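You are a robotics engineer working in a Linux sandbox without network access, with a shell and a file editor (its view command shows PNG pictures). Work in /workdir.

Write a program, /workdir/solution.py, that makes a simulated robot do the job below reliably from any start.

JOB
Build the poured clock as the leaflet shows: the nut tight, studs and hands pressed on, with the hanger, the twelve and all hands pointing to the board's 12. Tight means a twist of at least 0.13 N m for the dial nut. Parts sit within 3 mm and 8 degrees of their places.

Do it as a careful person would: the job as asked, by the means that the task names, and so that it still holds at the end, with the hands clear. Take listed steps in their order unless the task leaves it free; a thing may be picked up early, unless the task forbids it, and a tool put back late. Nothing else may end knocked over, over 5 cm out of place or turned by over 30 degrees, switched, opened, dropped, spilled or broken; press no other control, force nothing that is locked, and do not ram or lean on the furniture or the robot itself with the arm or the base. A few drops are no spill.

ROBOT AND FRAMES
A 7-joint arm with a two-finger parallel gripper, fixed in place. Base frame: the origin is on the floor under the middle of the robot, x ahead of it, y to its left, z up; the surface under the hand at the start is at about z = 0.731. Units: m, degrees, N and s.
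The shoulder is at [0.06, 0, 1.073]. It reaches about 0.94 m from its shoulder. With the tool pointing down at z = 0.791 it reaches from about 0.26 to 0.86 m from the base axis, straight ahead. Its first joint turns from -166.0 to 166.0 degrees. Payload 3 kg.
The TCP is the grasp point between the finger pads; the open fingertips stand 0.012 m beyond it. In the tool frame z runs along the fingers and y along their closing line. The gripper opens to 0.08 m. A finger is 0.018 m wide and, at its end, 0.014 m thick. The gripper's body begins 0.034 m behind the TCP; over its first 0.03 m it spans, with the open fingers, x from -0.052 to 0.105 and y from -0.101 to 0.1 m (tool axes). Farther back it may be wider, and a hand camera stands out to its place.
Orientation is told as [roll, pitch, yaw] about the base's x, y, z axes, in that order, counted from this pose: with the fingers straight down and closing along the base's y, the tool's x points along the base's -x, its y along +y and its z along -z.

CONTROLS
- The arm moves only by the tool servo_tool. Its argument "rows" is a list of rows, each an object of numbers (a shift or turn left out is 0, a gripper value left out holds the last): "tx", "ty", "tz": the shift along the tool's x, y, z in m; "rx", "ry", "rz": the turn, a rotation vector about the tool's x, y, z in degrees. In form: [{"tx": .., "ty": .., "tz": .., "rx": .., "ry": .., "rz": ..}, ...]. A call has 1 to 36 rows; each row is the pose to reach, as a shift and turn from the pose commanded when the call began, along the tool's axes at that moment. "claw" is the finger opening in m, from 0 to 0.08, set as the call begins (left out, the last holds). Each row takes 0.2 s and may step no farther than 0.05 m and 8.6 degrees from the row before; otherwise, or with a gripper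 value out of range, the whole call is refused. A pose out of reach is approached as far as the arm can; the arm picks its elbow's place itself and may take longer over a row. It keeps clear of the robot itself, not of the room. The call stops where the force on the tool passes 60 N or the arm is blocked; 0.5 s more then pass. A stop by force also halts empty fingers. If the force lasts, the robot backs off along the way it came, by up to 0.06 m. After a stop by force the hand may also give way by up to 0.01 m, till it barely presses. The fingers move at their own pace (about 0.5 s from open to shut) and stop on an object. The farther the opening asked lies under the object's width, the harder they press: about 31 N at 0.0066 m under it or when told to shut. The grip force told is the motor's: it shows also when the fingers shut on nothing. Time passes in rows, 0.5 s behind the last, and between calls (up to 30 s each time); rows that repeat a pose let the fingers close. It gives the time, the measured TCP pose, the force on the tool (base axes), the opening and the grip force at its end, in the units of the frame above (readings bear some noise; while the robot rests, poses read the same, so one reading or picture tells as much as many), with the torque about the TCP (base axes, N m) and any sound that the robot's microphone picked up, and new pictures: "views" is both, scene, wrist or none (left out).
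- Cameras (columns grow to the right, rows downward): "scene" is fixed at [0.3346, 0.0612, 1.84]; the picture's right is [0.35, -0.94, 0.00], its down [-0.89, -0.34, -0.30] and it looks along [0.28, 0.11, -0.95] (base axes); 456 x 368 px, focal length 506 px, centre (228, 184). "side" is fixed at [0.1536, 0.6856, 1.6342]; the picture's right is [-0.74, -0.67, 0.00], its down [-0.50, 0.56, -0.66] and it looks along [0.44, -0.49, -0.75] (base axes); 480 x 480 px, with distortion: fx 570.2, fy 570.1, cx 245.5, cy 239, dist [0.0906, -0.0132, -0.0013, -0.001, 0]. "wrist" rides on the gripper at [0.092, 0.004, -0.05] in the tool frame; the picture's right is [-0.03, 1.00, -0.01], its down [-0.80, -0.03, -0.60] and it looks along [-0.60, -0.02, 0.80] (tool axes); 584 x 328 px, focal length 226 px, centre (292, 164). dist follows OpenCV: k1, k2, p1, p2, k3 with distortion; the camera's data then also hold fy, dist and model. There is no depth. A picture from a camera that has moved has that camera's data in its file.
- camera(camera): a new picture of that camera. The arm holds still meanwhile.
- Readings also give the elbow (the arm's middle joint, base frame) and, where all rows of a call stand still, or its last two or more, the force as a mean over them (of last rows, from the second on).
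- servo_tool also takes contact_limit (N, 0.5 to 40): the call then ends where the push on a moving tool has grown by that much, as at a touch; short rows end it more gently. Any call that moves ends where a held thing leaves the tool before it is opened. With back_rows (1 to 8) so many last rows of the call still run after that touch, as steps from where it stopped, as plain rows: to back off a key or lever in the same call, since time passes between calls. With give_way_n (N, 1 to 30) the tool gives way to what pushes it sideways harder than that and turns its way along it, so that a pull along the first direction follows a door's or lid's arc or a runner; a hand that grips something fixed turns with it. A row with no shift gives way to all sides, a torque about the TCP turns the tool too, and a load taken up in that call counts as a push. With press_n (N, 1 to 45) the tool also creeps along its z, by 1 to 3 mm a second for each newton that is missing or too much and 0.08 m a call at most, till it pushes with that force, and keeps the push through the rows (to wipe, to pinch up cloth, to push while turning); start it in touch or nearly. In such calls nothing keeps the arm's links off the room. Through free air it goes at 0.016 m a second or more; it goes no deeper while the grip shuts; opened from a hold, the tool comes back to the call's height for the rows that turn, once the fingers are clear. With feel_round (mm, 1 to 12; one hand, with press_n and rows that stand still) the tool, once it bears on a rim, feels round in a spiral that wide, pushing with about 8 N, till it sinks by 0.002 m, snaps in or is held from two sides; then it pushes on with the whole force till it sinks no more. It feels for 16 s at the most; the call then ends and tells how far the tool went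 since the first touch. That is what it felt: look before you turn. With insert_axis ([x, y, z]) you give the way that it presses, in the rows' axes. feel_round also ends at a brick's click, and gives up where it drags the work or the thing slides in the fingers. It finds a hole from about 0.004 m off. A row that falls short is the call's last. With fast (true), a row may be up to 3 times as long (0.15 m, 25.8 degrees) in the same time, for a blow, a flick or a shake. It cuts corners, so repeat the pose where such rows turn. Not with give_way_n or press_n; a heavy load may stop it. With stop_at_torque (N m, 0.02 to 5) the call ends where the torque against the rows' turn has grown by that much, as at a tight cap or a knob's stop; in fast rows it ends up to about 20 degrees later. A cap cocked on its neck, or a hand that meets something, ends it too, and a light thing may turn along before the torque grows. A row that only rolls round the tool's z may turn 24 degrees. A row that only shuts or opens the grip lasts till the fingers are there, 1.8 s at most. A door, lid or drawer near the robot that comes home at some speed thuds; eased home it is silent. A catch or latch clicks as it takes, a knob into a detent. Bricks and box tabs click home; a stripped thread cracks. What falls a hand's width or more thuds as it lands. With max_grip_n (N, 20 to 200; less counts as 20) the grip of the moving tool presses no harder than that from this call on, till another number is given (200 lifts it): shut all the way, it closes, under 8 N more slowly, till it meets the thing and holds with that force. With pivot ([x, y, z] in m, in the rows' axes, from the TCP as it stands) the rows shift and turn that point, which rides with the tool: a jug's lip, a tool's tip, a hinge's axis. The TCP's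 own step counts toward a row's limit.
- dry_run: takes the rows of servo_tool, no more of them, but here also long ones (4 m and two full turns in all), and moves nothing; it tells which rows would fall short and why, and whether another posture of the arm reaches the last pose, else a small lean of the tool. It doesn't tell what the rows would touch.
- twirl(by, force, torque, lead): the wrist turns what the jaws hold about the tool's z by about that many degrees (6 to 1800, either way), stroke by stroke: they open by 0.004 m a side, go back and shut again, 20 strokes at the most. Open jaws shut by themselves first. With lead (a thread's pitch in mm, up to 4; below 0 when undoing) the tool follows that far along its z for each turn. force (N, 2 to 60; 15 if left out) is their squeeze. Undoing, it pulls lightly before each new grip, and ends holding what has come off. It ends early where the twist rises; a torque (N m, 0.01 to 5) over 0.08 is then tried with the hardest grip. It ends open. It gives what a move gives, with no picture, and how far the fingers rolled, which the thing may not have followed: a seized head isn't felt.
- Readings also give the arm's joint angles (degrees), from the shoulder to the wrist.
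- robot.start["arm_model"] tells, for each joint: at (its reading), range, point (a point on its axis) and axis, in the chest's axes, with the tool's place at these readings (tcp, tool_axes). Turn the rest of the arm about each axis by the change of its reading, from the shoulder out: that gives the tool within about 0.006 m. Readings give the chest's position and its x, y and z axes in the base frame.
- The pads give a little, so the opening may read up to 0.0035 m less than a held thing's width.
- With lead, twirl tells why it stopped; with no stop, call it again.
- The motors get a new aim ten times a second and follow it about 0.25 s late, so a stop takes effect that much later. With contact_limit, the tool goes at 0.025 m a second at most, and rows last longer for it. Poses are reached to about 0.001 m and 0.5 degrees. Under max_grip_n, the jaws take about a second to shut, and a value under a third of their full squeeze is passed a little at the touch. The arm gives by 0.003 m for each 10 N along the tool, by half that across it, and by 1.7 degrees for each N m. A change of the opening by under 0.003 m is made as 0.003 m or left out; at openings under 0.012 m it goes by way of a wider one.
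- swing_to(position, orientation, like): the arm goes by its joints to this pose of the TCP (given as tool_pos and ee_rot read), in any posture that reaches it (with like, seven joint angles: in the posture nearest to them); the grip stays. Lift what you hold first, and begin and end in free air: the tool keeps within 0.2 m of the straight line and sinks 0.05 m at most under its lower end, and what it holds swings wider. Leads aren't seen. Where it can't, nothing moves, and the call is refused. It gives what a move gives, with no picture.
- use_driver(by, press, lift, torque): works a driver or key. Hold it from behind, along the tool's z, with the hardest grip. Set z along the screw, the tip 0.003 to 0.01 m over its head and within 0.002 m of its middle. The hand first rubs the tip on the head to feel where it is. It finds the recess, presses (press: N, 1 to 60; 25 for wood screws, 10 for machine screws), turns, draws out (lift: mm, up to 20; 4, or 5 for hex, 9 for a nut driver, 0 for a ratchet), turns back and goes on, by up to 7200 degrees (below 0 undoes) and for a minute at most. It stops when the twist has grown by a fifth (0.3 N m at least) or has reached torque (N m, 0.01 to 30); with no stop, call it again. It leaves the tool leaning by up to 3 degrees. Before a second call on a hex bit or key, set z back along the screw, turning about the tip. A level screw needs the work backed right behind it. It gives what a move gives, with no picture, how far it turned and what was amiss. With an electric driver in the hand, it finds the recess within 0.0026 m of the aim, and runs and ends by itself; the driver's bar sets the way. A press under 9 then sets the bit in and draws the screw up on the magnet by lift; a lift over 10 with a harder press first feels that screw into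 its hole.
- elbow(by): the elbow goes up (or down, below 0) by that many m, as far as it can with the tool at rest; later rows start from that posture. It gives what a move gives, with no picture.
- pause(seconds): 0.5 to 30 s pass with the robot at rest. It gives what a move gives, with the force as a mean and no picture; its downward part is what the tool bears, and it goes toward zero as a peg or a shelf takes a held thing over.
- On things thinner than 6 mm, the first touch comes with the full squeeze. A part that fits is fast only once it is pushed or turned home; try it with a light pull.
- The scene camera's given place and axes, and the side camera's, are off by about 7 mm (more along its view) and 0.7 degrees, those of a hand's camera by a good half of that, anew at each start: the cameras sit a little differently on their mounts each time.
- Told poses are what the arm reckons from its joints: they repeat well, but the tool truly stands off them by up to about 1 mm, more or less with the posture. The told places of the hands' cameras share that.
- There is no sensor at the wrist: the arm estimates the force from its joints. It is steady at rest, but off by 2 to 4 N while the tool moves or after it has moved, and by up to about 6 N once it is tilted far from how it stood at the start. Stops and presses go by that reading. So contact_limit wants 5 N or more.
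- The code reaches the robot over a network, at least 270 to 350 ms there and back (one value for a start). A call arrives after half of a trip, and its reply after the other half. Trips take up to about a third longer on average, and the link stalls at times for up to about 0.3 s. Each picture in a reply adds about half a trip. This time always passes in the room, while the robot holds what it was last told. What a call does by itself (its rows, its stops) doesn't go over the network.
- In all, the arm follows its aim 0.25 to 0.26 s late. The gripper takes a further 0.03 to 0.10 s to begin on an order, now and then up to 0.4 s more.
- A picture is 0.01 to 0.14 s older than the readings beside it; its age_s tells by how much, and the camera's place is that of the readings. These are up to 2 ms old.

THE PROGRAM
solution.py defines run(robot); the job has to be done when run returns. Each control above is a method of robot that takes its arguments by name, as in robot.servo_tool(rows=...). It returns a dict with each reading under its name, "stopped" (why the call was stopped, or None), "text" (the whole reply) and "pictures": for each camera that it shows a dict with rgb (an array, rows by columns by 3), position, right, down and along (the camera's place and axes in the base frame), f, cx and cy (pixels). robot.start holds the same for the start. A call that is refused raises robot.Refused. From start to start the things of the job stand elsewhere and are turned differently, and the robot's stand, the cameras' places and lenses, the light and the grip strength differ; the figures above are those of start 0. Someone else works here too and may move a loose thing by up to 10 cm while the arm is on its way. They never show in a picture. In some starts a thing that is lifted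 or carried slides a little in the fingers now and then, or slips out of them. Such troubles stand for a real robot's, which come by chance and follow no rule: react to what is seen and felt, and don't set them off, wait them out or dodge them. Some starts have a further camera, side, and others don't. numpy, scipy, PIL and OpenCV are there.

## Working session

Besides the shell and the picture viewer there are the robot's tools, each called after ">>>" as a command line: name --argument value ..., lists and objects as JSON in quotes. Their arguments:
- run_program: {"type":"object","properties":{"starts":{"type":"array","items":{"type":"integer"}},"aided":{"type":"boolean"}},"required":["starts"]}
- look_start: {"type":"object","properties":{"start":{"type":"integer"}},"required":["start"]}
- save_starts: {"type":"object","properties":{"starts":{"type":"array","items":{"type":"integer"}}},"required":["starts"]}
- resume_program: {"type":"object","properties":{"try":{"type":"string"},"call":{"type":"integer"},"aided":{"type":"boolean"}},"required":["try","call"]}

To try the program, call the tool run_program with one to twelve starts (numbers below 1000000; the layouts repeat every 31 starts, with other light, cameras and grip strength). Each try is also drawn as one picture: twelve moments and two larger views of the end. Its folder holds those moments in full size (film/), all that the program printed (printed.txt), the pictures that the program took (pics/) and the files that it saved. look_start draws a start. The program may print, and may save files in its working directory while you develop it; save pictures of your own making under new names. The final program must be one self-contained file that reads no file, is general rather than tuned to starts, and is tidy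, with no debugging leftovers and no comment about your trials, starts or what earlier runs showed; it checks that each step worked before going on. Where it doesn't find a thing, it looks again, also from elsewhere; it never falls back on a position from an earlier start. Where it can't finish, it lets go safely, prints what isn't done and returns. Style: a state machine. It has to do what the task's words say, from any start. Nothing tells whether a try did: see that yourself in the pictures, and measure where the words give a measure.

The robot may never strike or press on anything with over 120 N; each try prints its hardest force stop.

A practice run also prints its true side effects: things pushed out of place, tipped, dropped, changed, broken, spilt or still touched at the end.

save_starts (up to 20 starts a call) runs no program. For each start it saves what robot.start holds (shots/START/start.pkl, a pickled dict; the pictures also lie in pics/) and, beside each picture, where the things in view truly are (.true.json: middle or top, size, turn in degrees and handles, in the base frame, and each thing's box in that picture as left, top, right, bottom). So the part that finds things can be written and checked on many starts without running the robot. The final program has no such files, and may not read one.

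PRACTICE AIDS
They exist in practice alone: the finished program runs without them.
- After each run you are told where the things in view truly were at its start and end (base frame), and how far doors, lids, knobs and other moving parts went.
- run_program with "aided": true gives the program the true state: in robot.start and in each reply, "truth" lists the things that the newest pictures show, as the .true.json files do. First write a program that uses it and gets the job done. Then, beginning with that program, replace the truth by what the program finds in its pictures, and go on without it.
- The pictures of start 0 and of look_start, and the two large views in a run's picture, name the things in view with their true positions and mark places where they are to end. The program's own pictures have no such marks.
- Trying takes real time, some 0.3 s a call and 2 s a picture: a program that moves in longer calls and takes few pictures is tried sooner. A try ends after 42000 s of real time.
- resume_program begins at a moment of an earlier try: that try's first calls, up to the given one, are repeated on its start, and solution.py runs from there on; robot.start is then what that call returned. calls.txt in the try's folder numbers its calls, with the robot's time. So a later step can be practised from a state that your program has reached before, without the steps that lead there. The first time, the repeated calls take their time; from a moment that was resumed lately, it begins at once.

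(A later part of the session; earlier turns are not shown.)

```bash
cd /workdir && cat src/30_vision* src/40_arm* src/45_room*
```

```text
# ---------------------------------------------------------------- seeing

class View:
    """A picture with its camera. For the hand camera, tool is where the tool stood."""

    def __init__(self, picture):
        axes = np.c_[picture["right"], picture["down"], picture["along"]]
        self.told = Pose(np.array(picture["position"]) * 1000, Rotation.from_matrix(axes).as_matrix())
        self.camera = self.told
        self.focal = np.array([picture["f"], picture.get("fy", picture["f"])])
        self.centre = np.array([picture["cx"], picture["cy"]]) - 0.5
        self.distortion = picture.get("dist")
        self.rgb = cv2.GaussianBlur(np.asarray(picture["rgb"], np.float32), (0, 0), 0.7)
        self.vivid = 2 * self.rgb - self.rgb.mean(2, keepdims=True)
        self.open = np.zeros(self.rgb.shape[:2], np.float32)
        self.open[3:-3, 3:-3] = 1
        self.grey = np.ones(3, np.float32)
        self.tool, self.opening = None, None

    def project(self, points):
        local = (points - self.camera.p) @ self.camera.R
        flat = local[..., :2] / np.maximum(local[..., 2:], 1e-3)
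        if self.distortion is not None:
            k1, k2, p1, p2, k3 = self.distortion
            x, y = np.clip(flat[..., 0], -1, 1), np.clip(flat[..., 1], -1, 1)
            r2 = x * x + y * y
            gain = 1 + r2 * (k1 + r2 * (k2 + r2 * k3))
            flat = flat * gain[..., None] + np.stack([2 * p1 * x * y + p2 * (r2 + 2 * x * x),
                                                      2 * p2 * x * y + p1 * (r2 + 2 * y * y)], -1)
        return np.clip(np.nan_to_num(flat * self.focal + self.centre, nan=-3000), -3000, 3000)

    def hide(self, corners):
        """Leaves out of all measuring what a convex body with these corners covers."""
        hull = cv2.convexHull(np.round(self.project(corners)).astype(np.int32))
        cv2.fillConvexPoly(self.open, hull, 0)


def sample(image, pixels, method=cv2.INTER_LINEAR):
    grid = np.atleast_3d(pixels).reshape(len(pixels), -1, 2).astype(np.float32)
    values = cv2.remap(image, grid, None, method, borderMode=cv2.BORDER_REPLICATE)
    return values.reshape(pixels.shape[:-1] + image.shape[2:])


def ramp(value, low, high):
    return np.clip((value - low) / (high - low), 0, 1)


def colour_map(view, colour):
    """How well each pixel has the named colour (0 to 1), judged against the board's grey."""
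    level = np.log((view.rgb + 4) / view.grey)
    red, blue = level[..., 0] - level[..., 1], level[..., 2] - level[..., 1]
    if colour == "red":
        return ramp(red, 0.45, 0.75)
    if colour == "teal":
        return ramp(-red, 0.1, 0.35)
    if colour == "brass":
        return ramp(-blue - 0.6 * np.maximum(red, 0), 0.15, 0.4)
    brightness = view.rgb.mean(2)
    small = cv2.resize(brightness, None, fx=0.25, fy=0.25, interpolation=cv2.INTER_AREA)
    around = cv2.resize(cv2.medianBlur(small.astype(np.uint8), 27), brightness.shape[::-1])
    contrast = np.log((brightness + 4) / (around.astype(np.float32) + 4))
    plain = ramp(-np.hypot(red, blue), -0.4, -0.2)
    if colour == "black":
        return plain * ramp(-contrast, 0.15, 0.45)
    if colour == "white":
        return plain * ramp(contrast, 0.0, 0.25)
    return plain


def edge_grain(view, pixels):
    """Edge directions over a grid of pixels, as doubled angles of length up to 1."""
    image = cv2.GaussianBlur(sample(view.vivid, pixels), (0, 0), 0.8)
    slope = cv2.Sobel(image, -1, 0, 1, scale=0.125) + 1j * cv2.Sobel(image, -1, 1, 0, scale=0.125)
    floor = (1.0 + 0.018 * image.mean(2)) ** 2 * 3
    return ((slope ** 2).sum(2) / ((np.abs(slope) ** 2).sum(2) + floor)).astype(np.complex64)


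def search(views, shape, frame, size, reach, step, yaws, colour=None, patches=()):
    """Slides and turns shape over the plane of frame; gives (score, pose) of the best places."""
    half = np.ceil(np.broadcast_to(reach, 2) / step).astype(int)
    rows, columns = 2 * half + 1
    scores = np.zeros((len(yaws), rows, columns), np.float32)
    counts = np.zeros((rows, columns), np.float32)
    patches = np.reshape(patches, (-1, 3)) * size
    margin = int(np.nanmax(np.linalg.norm(shape(UP * 500)[:, :2], axis=1)) * size / step) + 3
    axes = [np.arange(-n - margin, n + margin + 1) * step for n in half]
    plane = np.stack(np.meshgrid(*axes, [0.0], indexing="ij"), -1)[:, :, 0]

    def window(layer, point):
        i, j = np.round(point[:2] / step).astype(int) + margin
        return layer[i:i + rows, j:j + columns]

    for view in views:
        eye, grains = frame.inverse()(view.camera.p) / size, {}
        pixels = view.project(frame(plane + UP * (patches[0, 2] if colour else 0)))
        visible = sample(view.open, pixels)
        counts += window(visible, np.zeros(2))
        tint = (sample(colour_map(view, colour), pixels) - 0.6) * visible if colour else None
        for score, yaw in zip(scores, yaws):
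            outline = placed(shape(turn_z(-yaw) @ eye), Pose(R=turn_z(yaw)), size)
            outline = outline[np.isfinite(outline[:, 0]) & (np.abs(outline[:, 5]) < 0.5)]
            for point in outline:
                z = round(point[2] / step)
                if z not in grains:
                    pixels = view.project(frame(plane + UP * point[2]))
                    grain = edge_grain(view, pixels) * sample(view.open, pixels)
                    grains[z] = grain.real.copy(), grain.imag.copy()
                normal = -complex(point[3], point[4]) ** 2 / len(outline)
                score += normal.real * window(grains[z][0], point) + normal.imag * window(grains[z][1], point)
            for point in patches @ turn_z(yaw).T:
                score += window(tint, point) * (0.5 / len(patches))
    best, which = scores.max(0) / np.maximum(counts, 1), scores.argmax(0)
    found = []
    for _ in range(8):
        i, j = np.unravel_index(best.argmax(), best.shape)
        spot = Pose([(i - half[0]) * step, (j - half[1]) * step, 0], turn_z(yaws[which[i, j]]))
        found.append((float(best[i, j]), frame @ spot))
        best[max(i - 5, 0):i + 6, max(j - 5, 0):j + 6] = -1
    return found


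def best_match(matches):
    return max(matches, key=lambda match: match[0])


def nearest_edges(view, outline, reach):
    """For each sample, the picture's edge across it: its pixel, its normal and a weight."""
    pixels = view.project(outline[:, :3])
    along = view.project(outline[:, :3] + 0.05 * outline[:, 3:]) - pixels
    along /= np.linalg.norm(along, axis=1, keepdims=True) + 1e-9
    normal = along[:, ::-1] * [-1, 1]
    steps = np.arange(-reach - 1, reach + 1.01, 0.5)
    across = pixels[:, None] + normal[:, None] * steps[None, :, None]
    profile = sum(sample(view.vivid, across + k * along[:, None], cv2.INTER_CUBIC) for k in (-1, 0, 1)) / 3
    slope = np.linalg.norm(profile[:, 2:] - profile[:, :-2], axis=2)
    before, here, after, steps = slope[:, :-2], slope[:, 1:-1], slope[:, 2:], steps[2:-2]
    merit = here * ((here >= before) & (here >= after)) * np.exp(-0.5 * (steps / reach) ** 2)
    pick = np.arange(len(pixels)), merit.argmax(1)
    bend = np.minimum(before[pick] - 2 * here[pick] + after[pick], -1e-6)
    offset = steps[pick[1]] + np.clip(0.25 * (before[pick] - after[pick]) / bend, -0.25, 0.25)
    visible = sample(view.open, pixels) > 0.99
    weight = visible * (merit[pick] > 4) * np.minimum(here[pick] / 15, 1)
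    return pixels + normal * offset[:, None], normal, weight, visible


def fit(model, spread, reaches):
    """Finds the values for which the outlines model(values), as (view, outline) pairs, lie on
    the pictures' edges. spread says how far each value may be from 0. Also gives the share of
    the visible samples that found their edge."""
    spread = np.array(spread, float)
    free = np.flatnonzero(spread)
    values, prior = np.zeros(len(spread)), (1.0 / spread[free]) ** 2

    def gaps(trial, edges):
        return np.concatenate([((view.project(outline[:, :3]) - found[0]) * found[1]).sum(1)
                               for (view, outline), found in zip(model(trial), edges)])

    for reach in reaches:
        edges = [nearest_edges(view, outline, reach) for view, outline in model(values)]
        gap = gaps(values, edges)
        slopes = np.array([gaps(values + 0.01 * np.eye(len(values))[i], edges) - gap for i in free]).T * 100
        weight = np.concatenate([found[2] for found in edges]) * (np.abs(slopes).max(1) < 50)
        change = np.zeros(len(free))
        for softness in (3, 2, 1.5, 1, 1, 1, 1):
            trust = weight / (1 + ((gap + slopes @ change) / (softness * max(0.35, reach / 5))) ** 2)
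            change = -np.linalg.solve(slopes.T @ (slopes * trust[:, None]) + np.diag(prior),
                                      slopes.T @ (trust * gap) + prior * values[free])
        values[free] += change
    on_edge = (np.abs(gaps(values, edges)) < 0.9) & (weight > 0.4)
    return values, on_edge.sum() / max(sum(found[3].sum() for found in edges), 0.3 * len(on_edge))


def refine(views, shape, pose, size, spread, reaches=(4, 3, 2, 1.5)):
    """The pose near the given one at which shape fits the views best, and how well."""
    change, quality = fit(lambda values: [(view, seen_from(view, shape, pose.nudged(values), size))
                                          for view in views], spread, reaches)
    return pose.nudged(change), quality


def spot_board(view, table_z):
    """Seeks the board anywhere within the arm's reach; gives the match's score and the board."""
    frame = Pose([450, 100, table_z - TABLE_Z])
    rough = search([view], board_shape, frame, 0.96, (550, 850), 12, np.arange(-180, 180, 3.0))
    matches = [(*search([view], board_shape, pose, size, 36, 4, np.arange(-4, 4.1, 0.8))[0], size)
               for _, near in rough[:2] for pose in (near, near.nudged([-40, 0, 0, 0, 0, 180]))
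               for size in np.arange(0.88, 1.05, 0.016)]
    score, pose, size = best_match(matches)
    return score, Board(pose, size)


# ---------------------------------------------------------------- the arm

FINGERTIP, FINGER_THICKNESS = 12.0, 14.0
SHOULDER_OVER_TABLE = 342.0  # roughly; the calibration measures the true height
WRIST_GIVE = 0.0017  # degrees for each N mm
ROW_KEYS = ("tx", "ty", "tz", "rx", "ry", "rz")


class Arm:
    """Moves the tool and keeps the latest readings. aim is the pose last commanded."""

    def __init__(self, robot):
        self.robot = robot
        self.sounds = ""
        self.false_alarms = 0
        self.read(robot.start)
        self.aim = self.pose
        joints = np.array(robot.start["arm_model"]["point"]) * 1000
        self.shoulder = joints[0] + np.array(robot.start["chest position"]) * 1000
        self.span = length(joints[3] - joints[0]) + length(joints[5] - joints[3])
        self.bracket = self.pose.inverse() @ View(robot.start["pictures"]["wrist"]).told
        self.mount_error = Pose()
        self.grey = np.full(3, 128, np.float32)

    def read(self, reply):
        self.reply = reply
        axes = Rotation.from_euler("xyz", reply["ee_rot"], degrees=True).as_matrix() @ FINGERS_DOWN
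        self.pose = Pose(np.array(reply["tool_pos"]) * 1000, axes)
        self.force = np.array(reply["force"], float)
        self.opening = reply["opening"] * 1000
        short = [f"out of reach in {value}" for key, value in reply.items() if key.startswith("out of reach")]
        self.stopped = reply["stopped"] or "".join(short)
        self.sounds += str(reply.get("heard", ""))

    def look(self):
        """A view of the hand camera. At rest in free air, it also shows whether aim has drifted."""
        view = self.mounted(View(self.robot.camera(camera="wrist")["pictures"]["wrist"]), self.opening)
        if length(view.tool.p - self.aim.p) > 2:
            self.aim = self.aim.shifted(0.8 * (view.tool.p - self.aim.p))
        return view

    def mounted(self, view, opening):
        """Gives a hand camera's view its true camera place, and masks the fingers."""
        view.camera, view.tool = view.told @ self.mount_error, view.told @ self.bracket.inverse()
        view.opening, view.grey = opening, self.grey
        view.open[3:-3, 3:-3] = 1
        for side in (1, -1):
            for section in ([(-1, 11.5), (16, 11.5), (-1, -6.5), (16, -6.5)],
                            [(7, -5), (19, -5), (0, -32), (32, -32)]):
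                view.hide(view.tool([(x, side * (opening / 2 + y), z) for x in (-9.5, 9.5) for y, z in section]))
        return view

    def overreach(self, pose):
        """By how much the wrist would lie beyond the stretched arm; below 0 it is in reach."""
        hub = pose.inverse()(self.shoulder) - [0, 0, -207]
        return np.hypot(length(hub[:2]) - 88, hub[2]) - self.span

    def within_reach(self, pose):
        """The pose, drawn towards the robot if the arm is too short for it."""
        inward = (self.shoulder - pose.p) * [1, 1, 0]
        for share in np.arange(0, 0.5, 0.005):
            if self.overreach(pose.shifted(inward * share)) < -12:
                return pose.shifted(inward * share)
        return pose

    def posture(self, pose):
        """The lean of the fingers as a turn vector, and the heading that the wrist can take."""
        axis = np.cross(-UP, pose.R[:, 2])
        lean = axis * np.degrees(np.arctan2(length(axis), -pose.R[2, 2])) / max(length(axis), 1e-9)
        heading = bearing(-(turn(-lean) @ pose.R)[:, 0])
        middle = bearing(pose.p - self.shoulder) + 45
        return lean, middle + wrap(heading - middle)

    def twist(self, pose):
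        """How far the wrist is turned from the middle of its range."""
        return abs(self.posture(pose)[1] - bearing(pose.p - self.shoulder) - 45)

    def between(self, start, goal, pace):
        (lean0, heading0), (lean1, heading1) = self.posture(start), self.posture(goal)
        angle = np.hypot(length(lean1 - lean0), heading1 - heading0)
        count = int(max(length(goal.p - start.p) / pace, angle / 7.0)) + 1
        return [Pose(start.p + (goal.p - start.p) * t,
                     turn(lean0 + (lean1 - lean0) * t) @ tool_axes(heading0 + (heading1 - heading0) * t))
                for t in np.arange(1, count + 1) / count]

    def rows(self, poses):
        steps = [self.aim.inverse() @ pose for pose in poses]
        return [dict(zip(ROW_KEYS, map(float, [*step.p / 1000, *turn_vector(step.R)]))) for step in steps]

    def follow(self, poses, **options):
        """Runs through the poses, one row each; False if the arm was stopped on the way."""
        lifts = 3
        while poses:
            batch, poses = poses[:21], poses[21:]
            self.read(self.robot.servo_tool(rows=self.rows(batch), **options))
            self.aim = self.pose if self.stopped or "press_n" in options else batch[-1]
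            if not self.stopped:
                continue
            if self.false_alarms and "left the tool" in self.stopped:
                self.false_alarms -= 1
            elif lifts and "robot's body" in self.stopped:
                lifts -= 1
                self.robot.elbow(by=0.06)
            else:
                return False
            rest = batch[int(np.argmin([length(pose.p - self.pose.p) for pose in batch])):]
            poses = self.between(self.pose, rest[0], 20) + rest[1:] + poses
        return True

    def move(self, *goals, pace=45.0, **options):
        poses = []
        for goal in goals:
            poses += self.between(poses[-1] if poses else self.aim, goal, pace)
        return self.follow(poses, **options)

    def go(self, *goals, **options):
        """A move that nothing should stop."""
        if not self.move(*goals, **options):
            raise Trouble(f"a move was {self.stopped}")

    def settle(self, goal, tolerance=0.45):
        """Comes down on a goal in free air, in short steps that take out the arm's lag."""
        lag = np.zeros(3)
        for height in (4.0, 2.0, 0.0):
            self.go(goal.raised(height).shifted(-lag), pace=10)
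            miss = (self.pose.p - goal.p) * [1, 1, 0]
            if length(miss) > tolerance:
                lag += 0.6 * miss

    def sink(self, z, touch=8.0):
        """Straight down to the height z; False if something was touched before."""
        return self.move(self.aim.raised(z - self.aim.p[2]), pace=3, contact_limit=touch)

    def trim(self, z):
        """Takes out what the arm has missed the height z by."""
        for _ in range(2):
            if abs(z - self.pose.p[2]) > 0.7:
                self.follow([self.aim.raised(0.7 * (z - self.pose.p[2]))])

    def push_home(self, most, stride, through=None):
        """Pushes down a stride harder at a time, giving way sideways, until a snap is heard.
        The wrist is turned against its give, so that the push passes through the given point."""
        unloaded, start, axes = self.force, self.pose.p[2], self.aim.R
        lever = np.zeros(3) if through is None else through - self.pose.p
        for _ in range(int(most)):
            load = self.force - unloaded
            trace("p", self.pose.p[2] - start, load)
            if "snap" in self.sounds or load[2] > most or self.pose.p[2] < start - 6:
                break
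            deeper = self.aim.p + [*np.clip(load[:2] / 8, -0.6, 0.6), -stride]
            self.follow([Pose(deeper, turn(np.cross(UP, lever) * load[2] * WRIST_GIVE) @ axes)] * 2)
        self.move(Pose(self.pose.p, axes), pace=8)
        return "snap" in self.sounds

    def jaws(self, opening):
        self.false_alarms = 0
        self.follow([self.aim], claw=float(np.clip(opening, 0, 80)) / 1000)

    def open_wide(self):
        for opening in (30, 55, 80):
            self.jaws(max(opening, self.opening))

    def holds(self, width):
        return -3.5 < self.opening - width < 1.5

    def pinch(self, width):
        """Closes on a soft thing only until the motor feels it, so that it keeps its shape.
        So light a grip is now and then reported as lost while it still holds."""
        for squeeze in np.arange(0.6, 2.3, 0.3):
            self.jaws(width + 4.5)
            self.jaws(width - squeeze)
            if self.stopped or self.reply["grip_force"] > 0.7:
                self.false_alarms = 8
                return
        raise Trouble("the jaws do not feel it")


# ---------------------------------------------------------------- room for the hand

def block(x0, x1, y0, y1, top):
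    """An upright solid: middle, half sides, rounding, top and bottom, in the board's frame."""
    return (x0 + x1) / 2, (y0 + y1) / 2, (x1 - x0) / 2, (y1 - y0) / 2, 0, top, -np.inf


def pillar(centre, radius, top, bottom=-np.inf):
    return centre[0], centre[1], 0, 0, radius, top, bottom


FIXTURES = [block(-900, 900, -1200, 1200, TABLE_Z), block(-190, 150, -430, 430, 0),
            block(-35, 35, -35, 35, 59), block(-28, 28, -28, 28, MOVEMENT_TOP),
            *[pillar(post, 6, POST_TOP) for post in POSTS], pillar(STAND, STAND_RADIUS, STAND_TOP),
            block(-146, -124, -340, -160, 12), block(60, 98, 153, 167, HANGER.rest_z),
            *[pillar(kind.rests[0], 6.5, kind.rest_z) for kind in (RUBBER, BRASS, NUT)],
            *[block(x + side - 4, x + side + 4, y - 13, y + 13, 14) for x, y in HAND_RESTS for side in (-22, 22)]]
SHAFT = pillar((0, 0), 4, SHAFT_TIP)
LEAFLET_FOOT, LEAFLET_SLOPE, LEAFLET_HALF_WIDTH = 160.0, 60.0, 225.0


def gaps_to(solids, points):
    """The distance from each point to the nearest solid, below 0 inside."""
    solids = np.array(solids, float)
    out = np.abs(points[:, None, :2] - solids[:, :2]) - solids[:, 2:4]
    side = np.linalg.norm(np.maximum(out, 0), axis=2) + np.minimum(out.max(2), 0) - solids[:, 4]
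    above = np.maximum(points[:, 2:] - solids[:, 5], solids[:, 6] - points[:, 2:])
    return (np.hypot(np.maximum(side, 0), np.maximum(above, 0)) + np.minimum(np.maximum(side, above), 0)).min(1)


def gaps_to_leaflet(points):
    slope = np.radians(LEAFLET_SLOPE)
    ahead = (LEAFLET_FOOT - points[:, 0]) * np.sin(slope) + (points[:, 2] - TABLE_Z) * np.cos(slope)
    return np.maximum(ahead, np.abs(points[:, 1]) - LEAFLET_HALF_WIDTH)


def box_points(xs, ys, zs, spacing):
    grid = np.stack(np.meshgrid(*[np.linspace(low, high, int(abs(high - low) / spacing) + 2)
                                  for low, high in (xs, ys, zs)]), -1).reshape(-1, 3)
    return grid[np.isin(grid[:, 0], xs) | np.isin(grid[:, 1], ys) | np.isin(grid[:, 2], zs)]


HAND_BODY = np.vstack([box_points((-32, 32), (-102, 102), (-100, -34), 14),
                       box_points((44, 105), (-22, 22), (-80, -34), 15),
                       box_points((-52, -42), (-22, 22), (-80, -42), 15),
                       box_points((-45, 45), (-45, 45), (-260, -100), 30)])


def finger_points(opening):
    finger = box_points((-9, 9), (0, 14), (-34, FINGERTIP), 6)
    finger[:, 1] = opening / 2 + finger[:, 1] * np.interp(finger[:, 2], (-34, -5), (2.2, 1))
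    return np.vstack([finger, finger * [1, -1, 1]])
```

```bash
cd /workdir && cat src/50* src/60* src/70* src/75*
```

```text
# ---------------------------------------------------------------- calibration

def fingers_view(arm, views):
    """The views merged in the tool's frame: the fingers stay sharp and the room blurs away."""
    first, axes = views[0], arm.bracket.R.T
    return View({"rgb": np.mean([view.rgb for view in views], 0), "position": arm.bracket.p / 1000,
                 "right": axes[0], "down": axes[1], "along": axes[2],
                 "f": first.focal[0], "cx": first.centre[0] + 0.5, "cy": first.centre[1] + 0.5})


def mount_from_fingers(arm, fingers, opening):
    """How far the hand camera sits from its told place, by where it sees the pads."""
    pads = finger_shape(opening)
    plane = Pose([8.7, 0, 0], turn([0, 90, 0]))
    flat = placed(pads, plane.inverse())
    _, seen = best_match(search([fingers], lambda eye: flat, plane.shifted([depth, 0, 0]), 1, 22, 0.6, [0])[0]
                         for depth in np.arange(-14, 14.1, 1.0))
    return Pose((plane.p - seen.p) @ arm.bracket.R)


def adjust(arm, board, near, far, fingers):
    """Fits the camera's mounting and the board's place and size to all pictures at once."""
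    pads, mount = finger_shape(near[0].opening), arm.mount_error

    def unpack(values):
        pose = board.pose.nudged(np.r_[values[6:9], 0, 0, values[9]])
        return mount.nudged(values[:6]), Board(pose, board.size + values[10] / 100)

    def model(values):
        error, trial = unpack(values)
        for view in [*near, *far, fingers]:
            view.camera = view.told @ error
        return ([(view, seen_from(view, nest_shape, trial.pose, trial.size)) for view in near]
                + [(view, seen_from(view, board_shape, trial.pose, trial.size)) for view in far]
                + [(fingers, pads)] * 2)

    values, quality = fit(model, [3, 3, 3, 1, 1, 1, 5, 5, 5, 2, 4], (5, 4, 3, 2, 1.5))
    arm.mount_error, board = unpack(values)
    for view in near + far:
        arm.mounted(view, view.opening)
    return board, quality


def calibrate_on_board(arm, board):
    """Looks at the board from several sides; gives its exact place and size."""
    arm.go(arm.within_reach(board.tool(-70, 0, 290)), claw=0.07)
    far = [arm.look()]
    near = []
    for x, y, z, heading in ((0, -45, 160, -90), (45, 0, 160, 0), (-45, 0, 150, 0), (0, 25, 160, 90)):
        arm.go(arm.within_reach(board.tool(x, y, z, heading)))
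        near.append(arm.look())
    fingers = fingers_view(arm, near + far)
    arm.mount_error = mount_from_fingers(arm, fingers, arm.opening)
    for view in near + far:
        arm.mounted(view, view.opening)
    _, pose = best_match(search(near, nest_shape, board.pose.raised(height), board.size, 50, 2, [0])[0]
                         for height in np.arange(-24, 25, 3))
    board, _ = adjust(arm, Board(pose, board.size), near, [], fingers)
    board, quality = adjust(arm, board, near, far, fingers)
    trace("calibrated", quality, board.size, arm.mount_error.p)
    if quality < 0.55:
        raise Trouble("the hand camera does not make out the board")
    bare = np.array([board.at(x, y, 0) for x in (-170, -140, -110) for y in range(-120, 121, 20)])
    arm.grey = np.median(sample(far[0].rgb, far[0].project(bare)), 0) + 4
    return board


def fixed_cameras(pictures, board):
    """The places of the fixed cameras that see the board well, corrected by where they show it."""
    cameras = {}
    for name in sorted(set(pictures) - {"wrist"}):
        view = View(pictures[name])
        _, seen = best_match(search([view], board_shape, board.pose.raised(height), board.size, 50, 2,
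                                    np.arange(-2.5, 2.6, 0.5))[0] for height in (-20, -10, 0, 10, 20))
        seen, quality = refine([view], board_shape, seen, board.size, [10, 10, 15, 0.7, 0.7, 1], (3, 3, 2, 1.5))
        trace(name, quality)
        if quality > 0.6:
            cameras[name] = board.pose @ seen.inverse() @ view.told
    return cameras


# ---------------------------------------------------------------- working at the board

TRAVEL_Z = 145.0
CLEAR_SPOT = (-160.0, -115.0)  # the hand has room there at any heading
ALL_YAWS = np.arange(-180, 180, 3.0)
ALL_HEADINGS = np.array(sorted(range(-165, 181, 15), key=abs))


class Bench:
    """The arm at the work board. solids holds, for each step, what its part takes up."""

    def __init__(self, arm, board):
        self.arm, self.board = arm, board
        self.solids = {}
        for step in LEAFLET:
            self.note(step, board.place(*step.rests[0], step.kind.rest_z))

    def note(self, step, part):
        centres = self.board.local(part([(x * self.board.size, 0, 0) for x, _ in step.kind.discs]))
        self.solids[step] = [pillar(centre, radius, centre[2] + step.kind.height, centre[2] - 3)
                             for centre, (_, radius) in zip(centres, step.kind.discs)]

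    def note_found(self, step, part):
        """A part that lies where another was thought to be has changed places with it."""
        for other in LEAFLET[LEAFLET.index(step) + 1:]:
            if gaps_to(self.solids[other], self.board.local([part.p]))[0] < 10:
                self.note(other, self.board.place(*step.rests[0], other.kind.rest_z))
        self.note(step, part)

    def obstacles(self, but):
        return [*FIXTURES, SHAFT, *(solid for step, some in self.solids.items() if step is not but for solid in some)]

    def room(self, tool, opening, but=None):
        """The room that the hand has to spare at this pose, below 0 if it would touch something."""
        solids = self.obstacles(but)
        fingers = self.board.local(tool(finger_points(opening)))
        spare = min(gaps_to(solids, fingers).min() - 0.3, gaps_to_leaflet(fingers).min())
        if spare < 0:
            return spare
        body = self.board.local(tool(HAND_BODY))
        return min(spare, gaps_to(solids, body).min() - 3, gaps_to_leaflet(body).min() - 5)

    def allows(self, tool, opening, but=None):
        return self.arm.overreach(tool) < -8 and self.arm.twist(tool) < 160 and self.room(tool, opening, but) >= 0

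    def clear_way(self, poses):
        return all(self.room(pose, self.arm.opening) > 3 for pose in poses)

    def in_the_open(self, tool):
        """The pose, drawn out from under the face if it cannot be lifted from where it is."""
        outward = turn_z(bearing(tool.p - self.board.pose.p))[:, 0]
        above = self.board.local(tool.p)[2] > MOVEMENT_TOP
        for pose in (tool.shifted(outward * distance) for distance in range(0, 100, 10)):
            if above or self.clear_way(pose.raised(height) for height in range(20, 100, 10)):
                return pose
        return tool

    def travel(self, goal, **options):
        """Up, across and down to the goal; straight there if it is near and the way is free."""
        arm = self.arm
        direct = arm.between(arm.aim, goal, 12)
        if len(direct) < 10 and self.clear_way(direct):
            return arm.go(goal, **options)
        start, end = self.in_the_open(arm.aim), self.in_the_open(goal)
        for rise in (0, 30, 60):
            level = self.board.at(0, 0, TRAVEL_Z + rise)[2]
            tops = [arm.within_reach(pose.raised(max(level - pose.p[2], 0))) for pose in (start, end)]
            if self.clear_way(arm.between(*tops, 25)):
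                break
        return arm.go(start, *tops, end, goal, **options)

    def look_at(self, point, heading, past, height):
        """A view with the fingers past the point and above it, as near to the heading as can be."""
        for rise in (0, 25, 50, 90, 150):
            for swing in ALL_HEADINGS:
                axes = tool_axes(self.board.pose.yaw + heading + swing)
                tool = self.arm.within_reach(Pose(point - axes[:, 0] * past + UP * (height + rise), axes))
                if self.allows(tool, 60):
                    self.travel(tool, claw=0.06)
                    return self.arm.look()
        raise Trouble("there is no place to look from")

    def examine(self, kind, spot):
        """Takes a close look round the spot; gives the part's pose, or None if it isn't there."""
        size, top = self.board.size, spot(UP * kind.height)
        if kind is FACE:
            view, reach, step = self.look_at(top, -30, -110, 110), 50, 2
        else:
            view, reach, step = self.look_at(top, 0, 45, 45), 35 if kind.pointed else 22, 1
        score, part = search([view], kind.shape, spot, size, reach, step, ALL_YAWS if kind.pointed else [0],
                             kind.colour, kind.patches)[0]
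        part, quality = refine([view], kind.shape, part, size, [3, 3, 0.2, 0, 0, 5 * kind.pointed])
        trace("examine", score, quality, self.board.local(part.p), wrap(part.yaw - self.board.pose.yaw))
        return (part, view) if score > 0.72 and quality > 0.68 else None

    def likely_spots(self, step, near):
        """Looks over the board, onto the clock and under it, from near outwards; yields what is like the part."""
        board, kind = self.board, step.loose_kind
        tipped = kind.tipped(kind.attitudes[0])
        looks = [((x, y, 0), 0, 10, 230 if kind is FACE else 150) for x in (-170, 30) for y in range(-450, 451, 180)]
        looks += [(turn_z(heading) @ [-70, 0, 0], heading, -70, 62) for heading in (90, 0, -90)]
        looks += [((0, 0, min(step.seat_z, FACE_TOP)), 0, 15, 110)]
        for point, *where in sorted(looks, key=lambda look: length((board.at(*look[0]) - near)[:2])):
            view = self.look_at(board.at(*point), *where)
            matches = search([view], tipped.shape, board.place(*point), board.size, (130, 110), 1.5,
                             ALL_YAWS if step.kind.pointed else [0], kind.colour, tipped.patches)
            trace("likely", np.round(point), *["%.2f@%d,%d" % (s, *board.local(spot.p)[:2]) for s, spot in matches if s > .4 and self.in_sight(spot.p, view, step)])
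            yield from (spot for score, spot in matches if score > 0.55 and self.in_sight(spot.p, view, step))

    def in_sight(self, point, view, step):
        """Whether the step's part, lying at the point, would show in the view rather than something else."""
        ray = np.linspace(point + UP * (step.kind.height + 2), view.camera.p, 80)
        return gaps_to(self.obstacles(step), self.board.local(ray)).min() > 0

    def examine_stray(self, step, spot):
        """Like examine, but from two sides, for a part that may lie at any height and in any attitude."""
        kind, size, (x, y, z) = step.loose_kind, self.board.size, self.board.local(spot.p)
        if kind is FACE:
            return self.examine(kind, spot)
        past = min(25, np.hypot(x, y) - 135) if z < MOVEMENT_TOP - 10 else 25
        views = [self.look_at(spot.p, bearing([-x, -y]) + side * (35 if past < 15 else 65), past, 62) for side in (1, -1)]
        yaws = np.arange(0, 180, 15) if kind is BARE_STUD else np.r_[-18:19:3, 162:199:3] if kind.pointed else [0]
        sway = 4 * step.kind.pointed

        def match(attitude):
            tipped = kind.tipped(attitude)
            score, ground = best_match(search(views, tipped.shape, Pose(spot.p + UP * rise, turn_z(spot.yaw)), size,
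                                              30, 1.2, yaws, kind.colour, tipped.patches)[0] for rise in range(-20, 21, 2))
            ground, quality = refine(views, tipped.shape, ground, size, [3, 3, 2, sway, sway, 8 * kind.pointed])
            trace("stray", score, quality, self.board.local(ground.p), wrap(ground.yaw - self.board.pose.yaw), (ground @ attitude).tilt)
            plausible = score > 0.55 and any(self.in_sight(ground.p, view, step) for view in views)
            return quality * plausible, ground @ attitude

        quality, part = best_match(map(match, kind.attitudes))
        return (part, views[0]) if quality > 0.65 else None

    def can_close(self, tool, step, opening):
        return self.allows(tool, opening, step) and self.allows(tool, step.kind.width * self.board.size - 2, step)

    def grasp(self, step, part, seat):
        """The tool's poses for taking the part and for putting it on its seat, as upright as can be, or None.
        A stud that lies on its side is taken from above, and so put in from the left or right."""
        kind, size, ahead = step.kind, self.board.size, self.board.pose.yaw
        if part.tilt < 45:
            ways = [(*spot, lean, roll) for spot in kind.grips for lean in range(-32, 33, 4) for roll in range(-6, 7, 3)]
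            ways.sort(key=lambda way: np.abs(np.subtract(way, (*kind.grips[0], 0, 0))) @ [0.7, 15, 1, 3])
            takes = [0, 180] if kind.pointed else ALL_HEADINGS + ahead - part.yaw
            takes, puts = sorted(takes, key=lambda heading: abs(wrap(part.yaw + heading - ahead))), ALL_HEADINGS
        else:
            ways, takes, puts = [(-2, 1.5, -70, 0), (-3.5, 1.5, -80, 0)], [0], [90, -90, 105, -105, 75, -75]
        for (x, z, lean, roll), heading in product(ways, takes):
            axes = tool_axes(heading, lean) @ turn([roll, 0, 0])
            tip = np.array([x, 0, z]) * size + UP * 7 * abs(np.sin(np.radians(lean)))
            on_part = Pose(tip - axes[:, 2] * FINGERTIP, axes)
            take = part @ on_part
            if self.can_close(take, step, kind.width + 12) and self.allows(take.raised(25), 60, step):
                for goal in [seat] if kind.pointed else [Pose(seat.p, turn_z(ahead + put - heading)) for put in puts]:
                    if self.allows((goal @ on_part).raised(7), kind.width + 8, step):
                        trace("grasp", x, z, lean, roll, round(wrap(part.yaw + heading - ahead)), round(wrap(goal.yaw + heading - ahead)))
                        return take, goal @ on_part
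        return None

    def clearing_move(self, step, part):
        """The tool's poses for taking the part any which way and for putting it down on the clear spot.
        A stud that stands on its head is tipped over between the two."""
        kind, board, on_head = step.kind, self.board, part.tilt > 135
        middle = part(np.array([kind.grips[0][0], 0, kind.height / 2]) * board.size)
        foot = middle - UP * (kind.width if 45 < part.tilt < 135 else kind.height) / 2 * board.size

        def tool(ground, heading, lean):
            axes = tool_axes(heading, lean)
            pose = Pose(ground - axes @ [5 * np.sign(lean), 0, FINGERTIP], axes)
            return pose.raised(ground[2] + 1 - pose(finger_points(0))[:, 2].min())

        leans = [(-48, 20), (20, -48)] if on_head else [(lean, lean) for lean in (0, -16, -32, -40, -48)]
        headings = part.yaw + np.array([0, 180, 15, -15, 165, 195]) if kind.pointed else board.pose.yaw + ALL_HEADINGS
        for (lean, last_lean), heading in product(leans, headings):
            take = tool(foot, heading, lean)
            if self.can_close(take, step, kind.width + 18) and self.allows(take.raised(3), kind.width + 18, step):
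                for swing in ALL_HEADINGS + 60:
                    put = tool(board.at(*CLEAR_SPOT, 0), heading + swing, last_lean)
                    if self.allows(put.raised(1), kind.width + 18, step):
                        trace("clearing", lean, round(wrap(heading - board.pose.yaw)), swing)
                        return take, put
        raise Trouble("it cannot be gripped where it lies")

    def straddle(self, step, head):
        """The open hand with one fingertip on a stud's head and the other just over the far side of the face."""
        inward = bearing(self.board.pose.p - head)
        slope = np.degrees(np.arcsin((head[2] - self.board.at(0, 0, FACE_TOP)[2] - 2.5) / (80 + FINGER_THICKNESS)))
        for swing in (25, -25, 35, -35):
            across = turn_z(inward + swing) @ turn([0, slope, 0])
            tools = [Pose(head + across @ [42, 0, FINGERTIP], across @ tool_axes(side)) for side in (90, -90)]
            for tool in sorted(tools, key=self.arm.twist):
                if self.allows(tool.raised(2), 80, step):
                    return tool
        raise Trouble("there is no room to press it")


# ---------------------------------------------------------------- the face

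BITE, SHUT_BITE, FACE_TILT = 21.0, 25.0, 18.0  # the face slides deeper in as the jaws shut
FACE_DRAG = 3.0  # the nut drags the face clockwise, so it is set this much ahead


def under_rim(face, radius, heading, pitch, opening, bite=BITE):
    """The tool, pitched down along the heading, with its lower finger under the face's rim."""
    inward = np.cross(turn_z(heading)[:, 1], face.R[:, 2])
    frame = Pose(face.p - inward * radius, turn_z(heading) @ turn([0, pitch, 0]))
    return frame @ Pose([bite - FINGERTIP, 0, opening / 2], tool_axes(0, 90) @ turn_z(-90))


def taking_poses(board, face, heading):
    """The open jaws' way onto the rim of the face as it lies on its stand."""
    at_rim = under_rim(face.raised(-1), FACE_RADIUS * board.size, heading, 26, 80)
    before = at_rim.shifted(-at_rim.R[:, 2] * 30)
    return [before.raised(15), before, at_rim]


def laying_poses(board, heading):
    """The face leaning on the far posts, and the tool as it holds it, has let it down and has left it."""
    seat = board.place(0, 0, POST_TOP, FACE_DRAG)
    radius, along = FACE_RADIUS * board.size, turn_z(heading)[:, 0]
    far_posts = max(along @ (board.at(*post, POST_TOP) - seat.p) for post in POSTS) + 6 * board.size
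    leaning = Pose(seat.p + UP * (1 + far_posts * np.tan(np.radians(FACE_TILT))),
                   turn(turn_z(heading)[:, 1] * FACE_TILT) @ seat.R)
    down = under_rim(seat.raised(-1), radius, heading, 27, 80)
    return leaning, [under_rim(leaning, radius, heading, FACE_TILT, FACE_THICKNESS * board.size, SHUT_BITE),
                     down, down.shifted(-along * 35)]


def face_headings(bench, step, face):
    """The pairs of headings for taking and for laying the face that leave the hand room, best first."""
    board = bench.board

    def free(poses):
        return all(bench.arm.overreach(pose) < -8 and bench.room(pose, 80, step) >= 0 for pose in poses)

    takes = [heading for heading in board.pose.yaw - 51 + np.array(sorted(range(-40, 111, 2), key=abs))
             if free(taking_poses(board, face, heading))]
    lays = [heading for heading in board.pose.yaw - 78 + np.array(sorted(range(-10, 19, 2), key=abs))
            if free(laying_poses(board, heading)[1])]
    if not takes or not lays:
        raise Trouble("there is no room to take it by its rim")
    return [(take, lay) for take in takes[:5] if abs(take - takes[0]) < 10 for lay in lays[:5]]


def twisting_stroke(bench, face, angle):
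    """Poses of the open fingertips on the face's top that turn it about its middle, by up to angle."""
    top, outward, best = face(UP * FACE_THICKNESS * bench.board.size), bearing(face.p - bench.arm.shoulder), []
    for offset, lean in ((0, 0), (0, 12), (0, -20), (8, -28), (15, -34), (22, -40)):

        def tool(heading):
            axes = tool_axes(outward + heading, lean)
            return Pose(top + turn_z(outward + heading)[:, 0] * offset
                        - axes @ [8.5 * np.sign(lean), 0, FINGERTIP], axes)

        spans = [[]]
        for heading in range(-110, 205, 5):
            if bench.allows(tool(heading).raised(2), 80):
                spans[-1].append(heading)
            else:
                spans.append([])
        span = max(spans, key=len)
        if len(span) > 1:
            sweep = min(abs(angle), span[-1] - span[0], 100)
            middle = np.clip(20, span[0] + sweep / 2, span[-1] - sweep / 2)
            stroke = [tool(middle + np.sign(angle) * sweep * t) for t in np.linspace(-0.5, 0.5, int(sweep / 4) + 2)]
            best = max(best, stroke, key=len)
            if sweep >= min(abs(angle), 55):
                break
    if not best:
        raise Trouble("there is no room to turn it")
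    return best


def twist_face(bench, face, angle):
    arm, stroke = bench.arm, twisting_stroke(bench, face, angle)
    bench.travel(stroke[0].raised(35), claw=0.08)
    arm.go(stroke[0].raised(8))
    arm.move(stroke[0].raised(-4), pace=3, contact_limit=9)
    arm.follow([pose.raised(-3.5) for pose in stroke], contact_limit=20)
    arm.go(arm.aim.raised(35))


# ---------------------------------------------------------------- the nut

STROKE, NIP = 280.0, 90.0
TIGHT = 0.25        # N m: the 0.13 asked for, and room for the noise of the arm's torque reading
NUT_SHORT = 78.4    # the nut's height just before it bears on the washer
OVER_WASHER = 79.6  # the lowest that the fingertips go beside the nut


def turn_nut(bench, angle, tip_z=OVER_WASHER, **options):
    """Grips the nut afresh and turns it clockwise by the angle; False if the twist stopped the stroke."""
    arm, board = bench.arm, bench.board
    first = bearing(board.pose.p - arm.shoulder) + 45 + np.sign(angle) * STROKE / 2

    def tool(turned):
        tip = board.at(0, 0, max(tip_z - max(turned, 0) / 360 * THREAD_PITCH, OVER_WASHER))
        return Pose(tip + UP * FINGERTIP, tool_axes(first - turned))

    arm.jaws(NUT.width + 10)
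    if length(arm.aim.p - tool(0).p) > 6:
        bench.travel(tool(0).raised(35))
        arm.settle(tool(0).raised(8))
        arm.sink(tool(0).p[2])
    arm.go(tool(0), tool(0))
    arm.jaws(0)
    if not arm.holds(NUT.width * board.size):
        raise Trouble("it is not on the thread")
    return arm.follow([tool(turned) for turned in np.linspace(0, angle, int(abs(angle) / 20.1) + 2)[1:]], **options)
```

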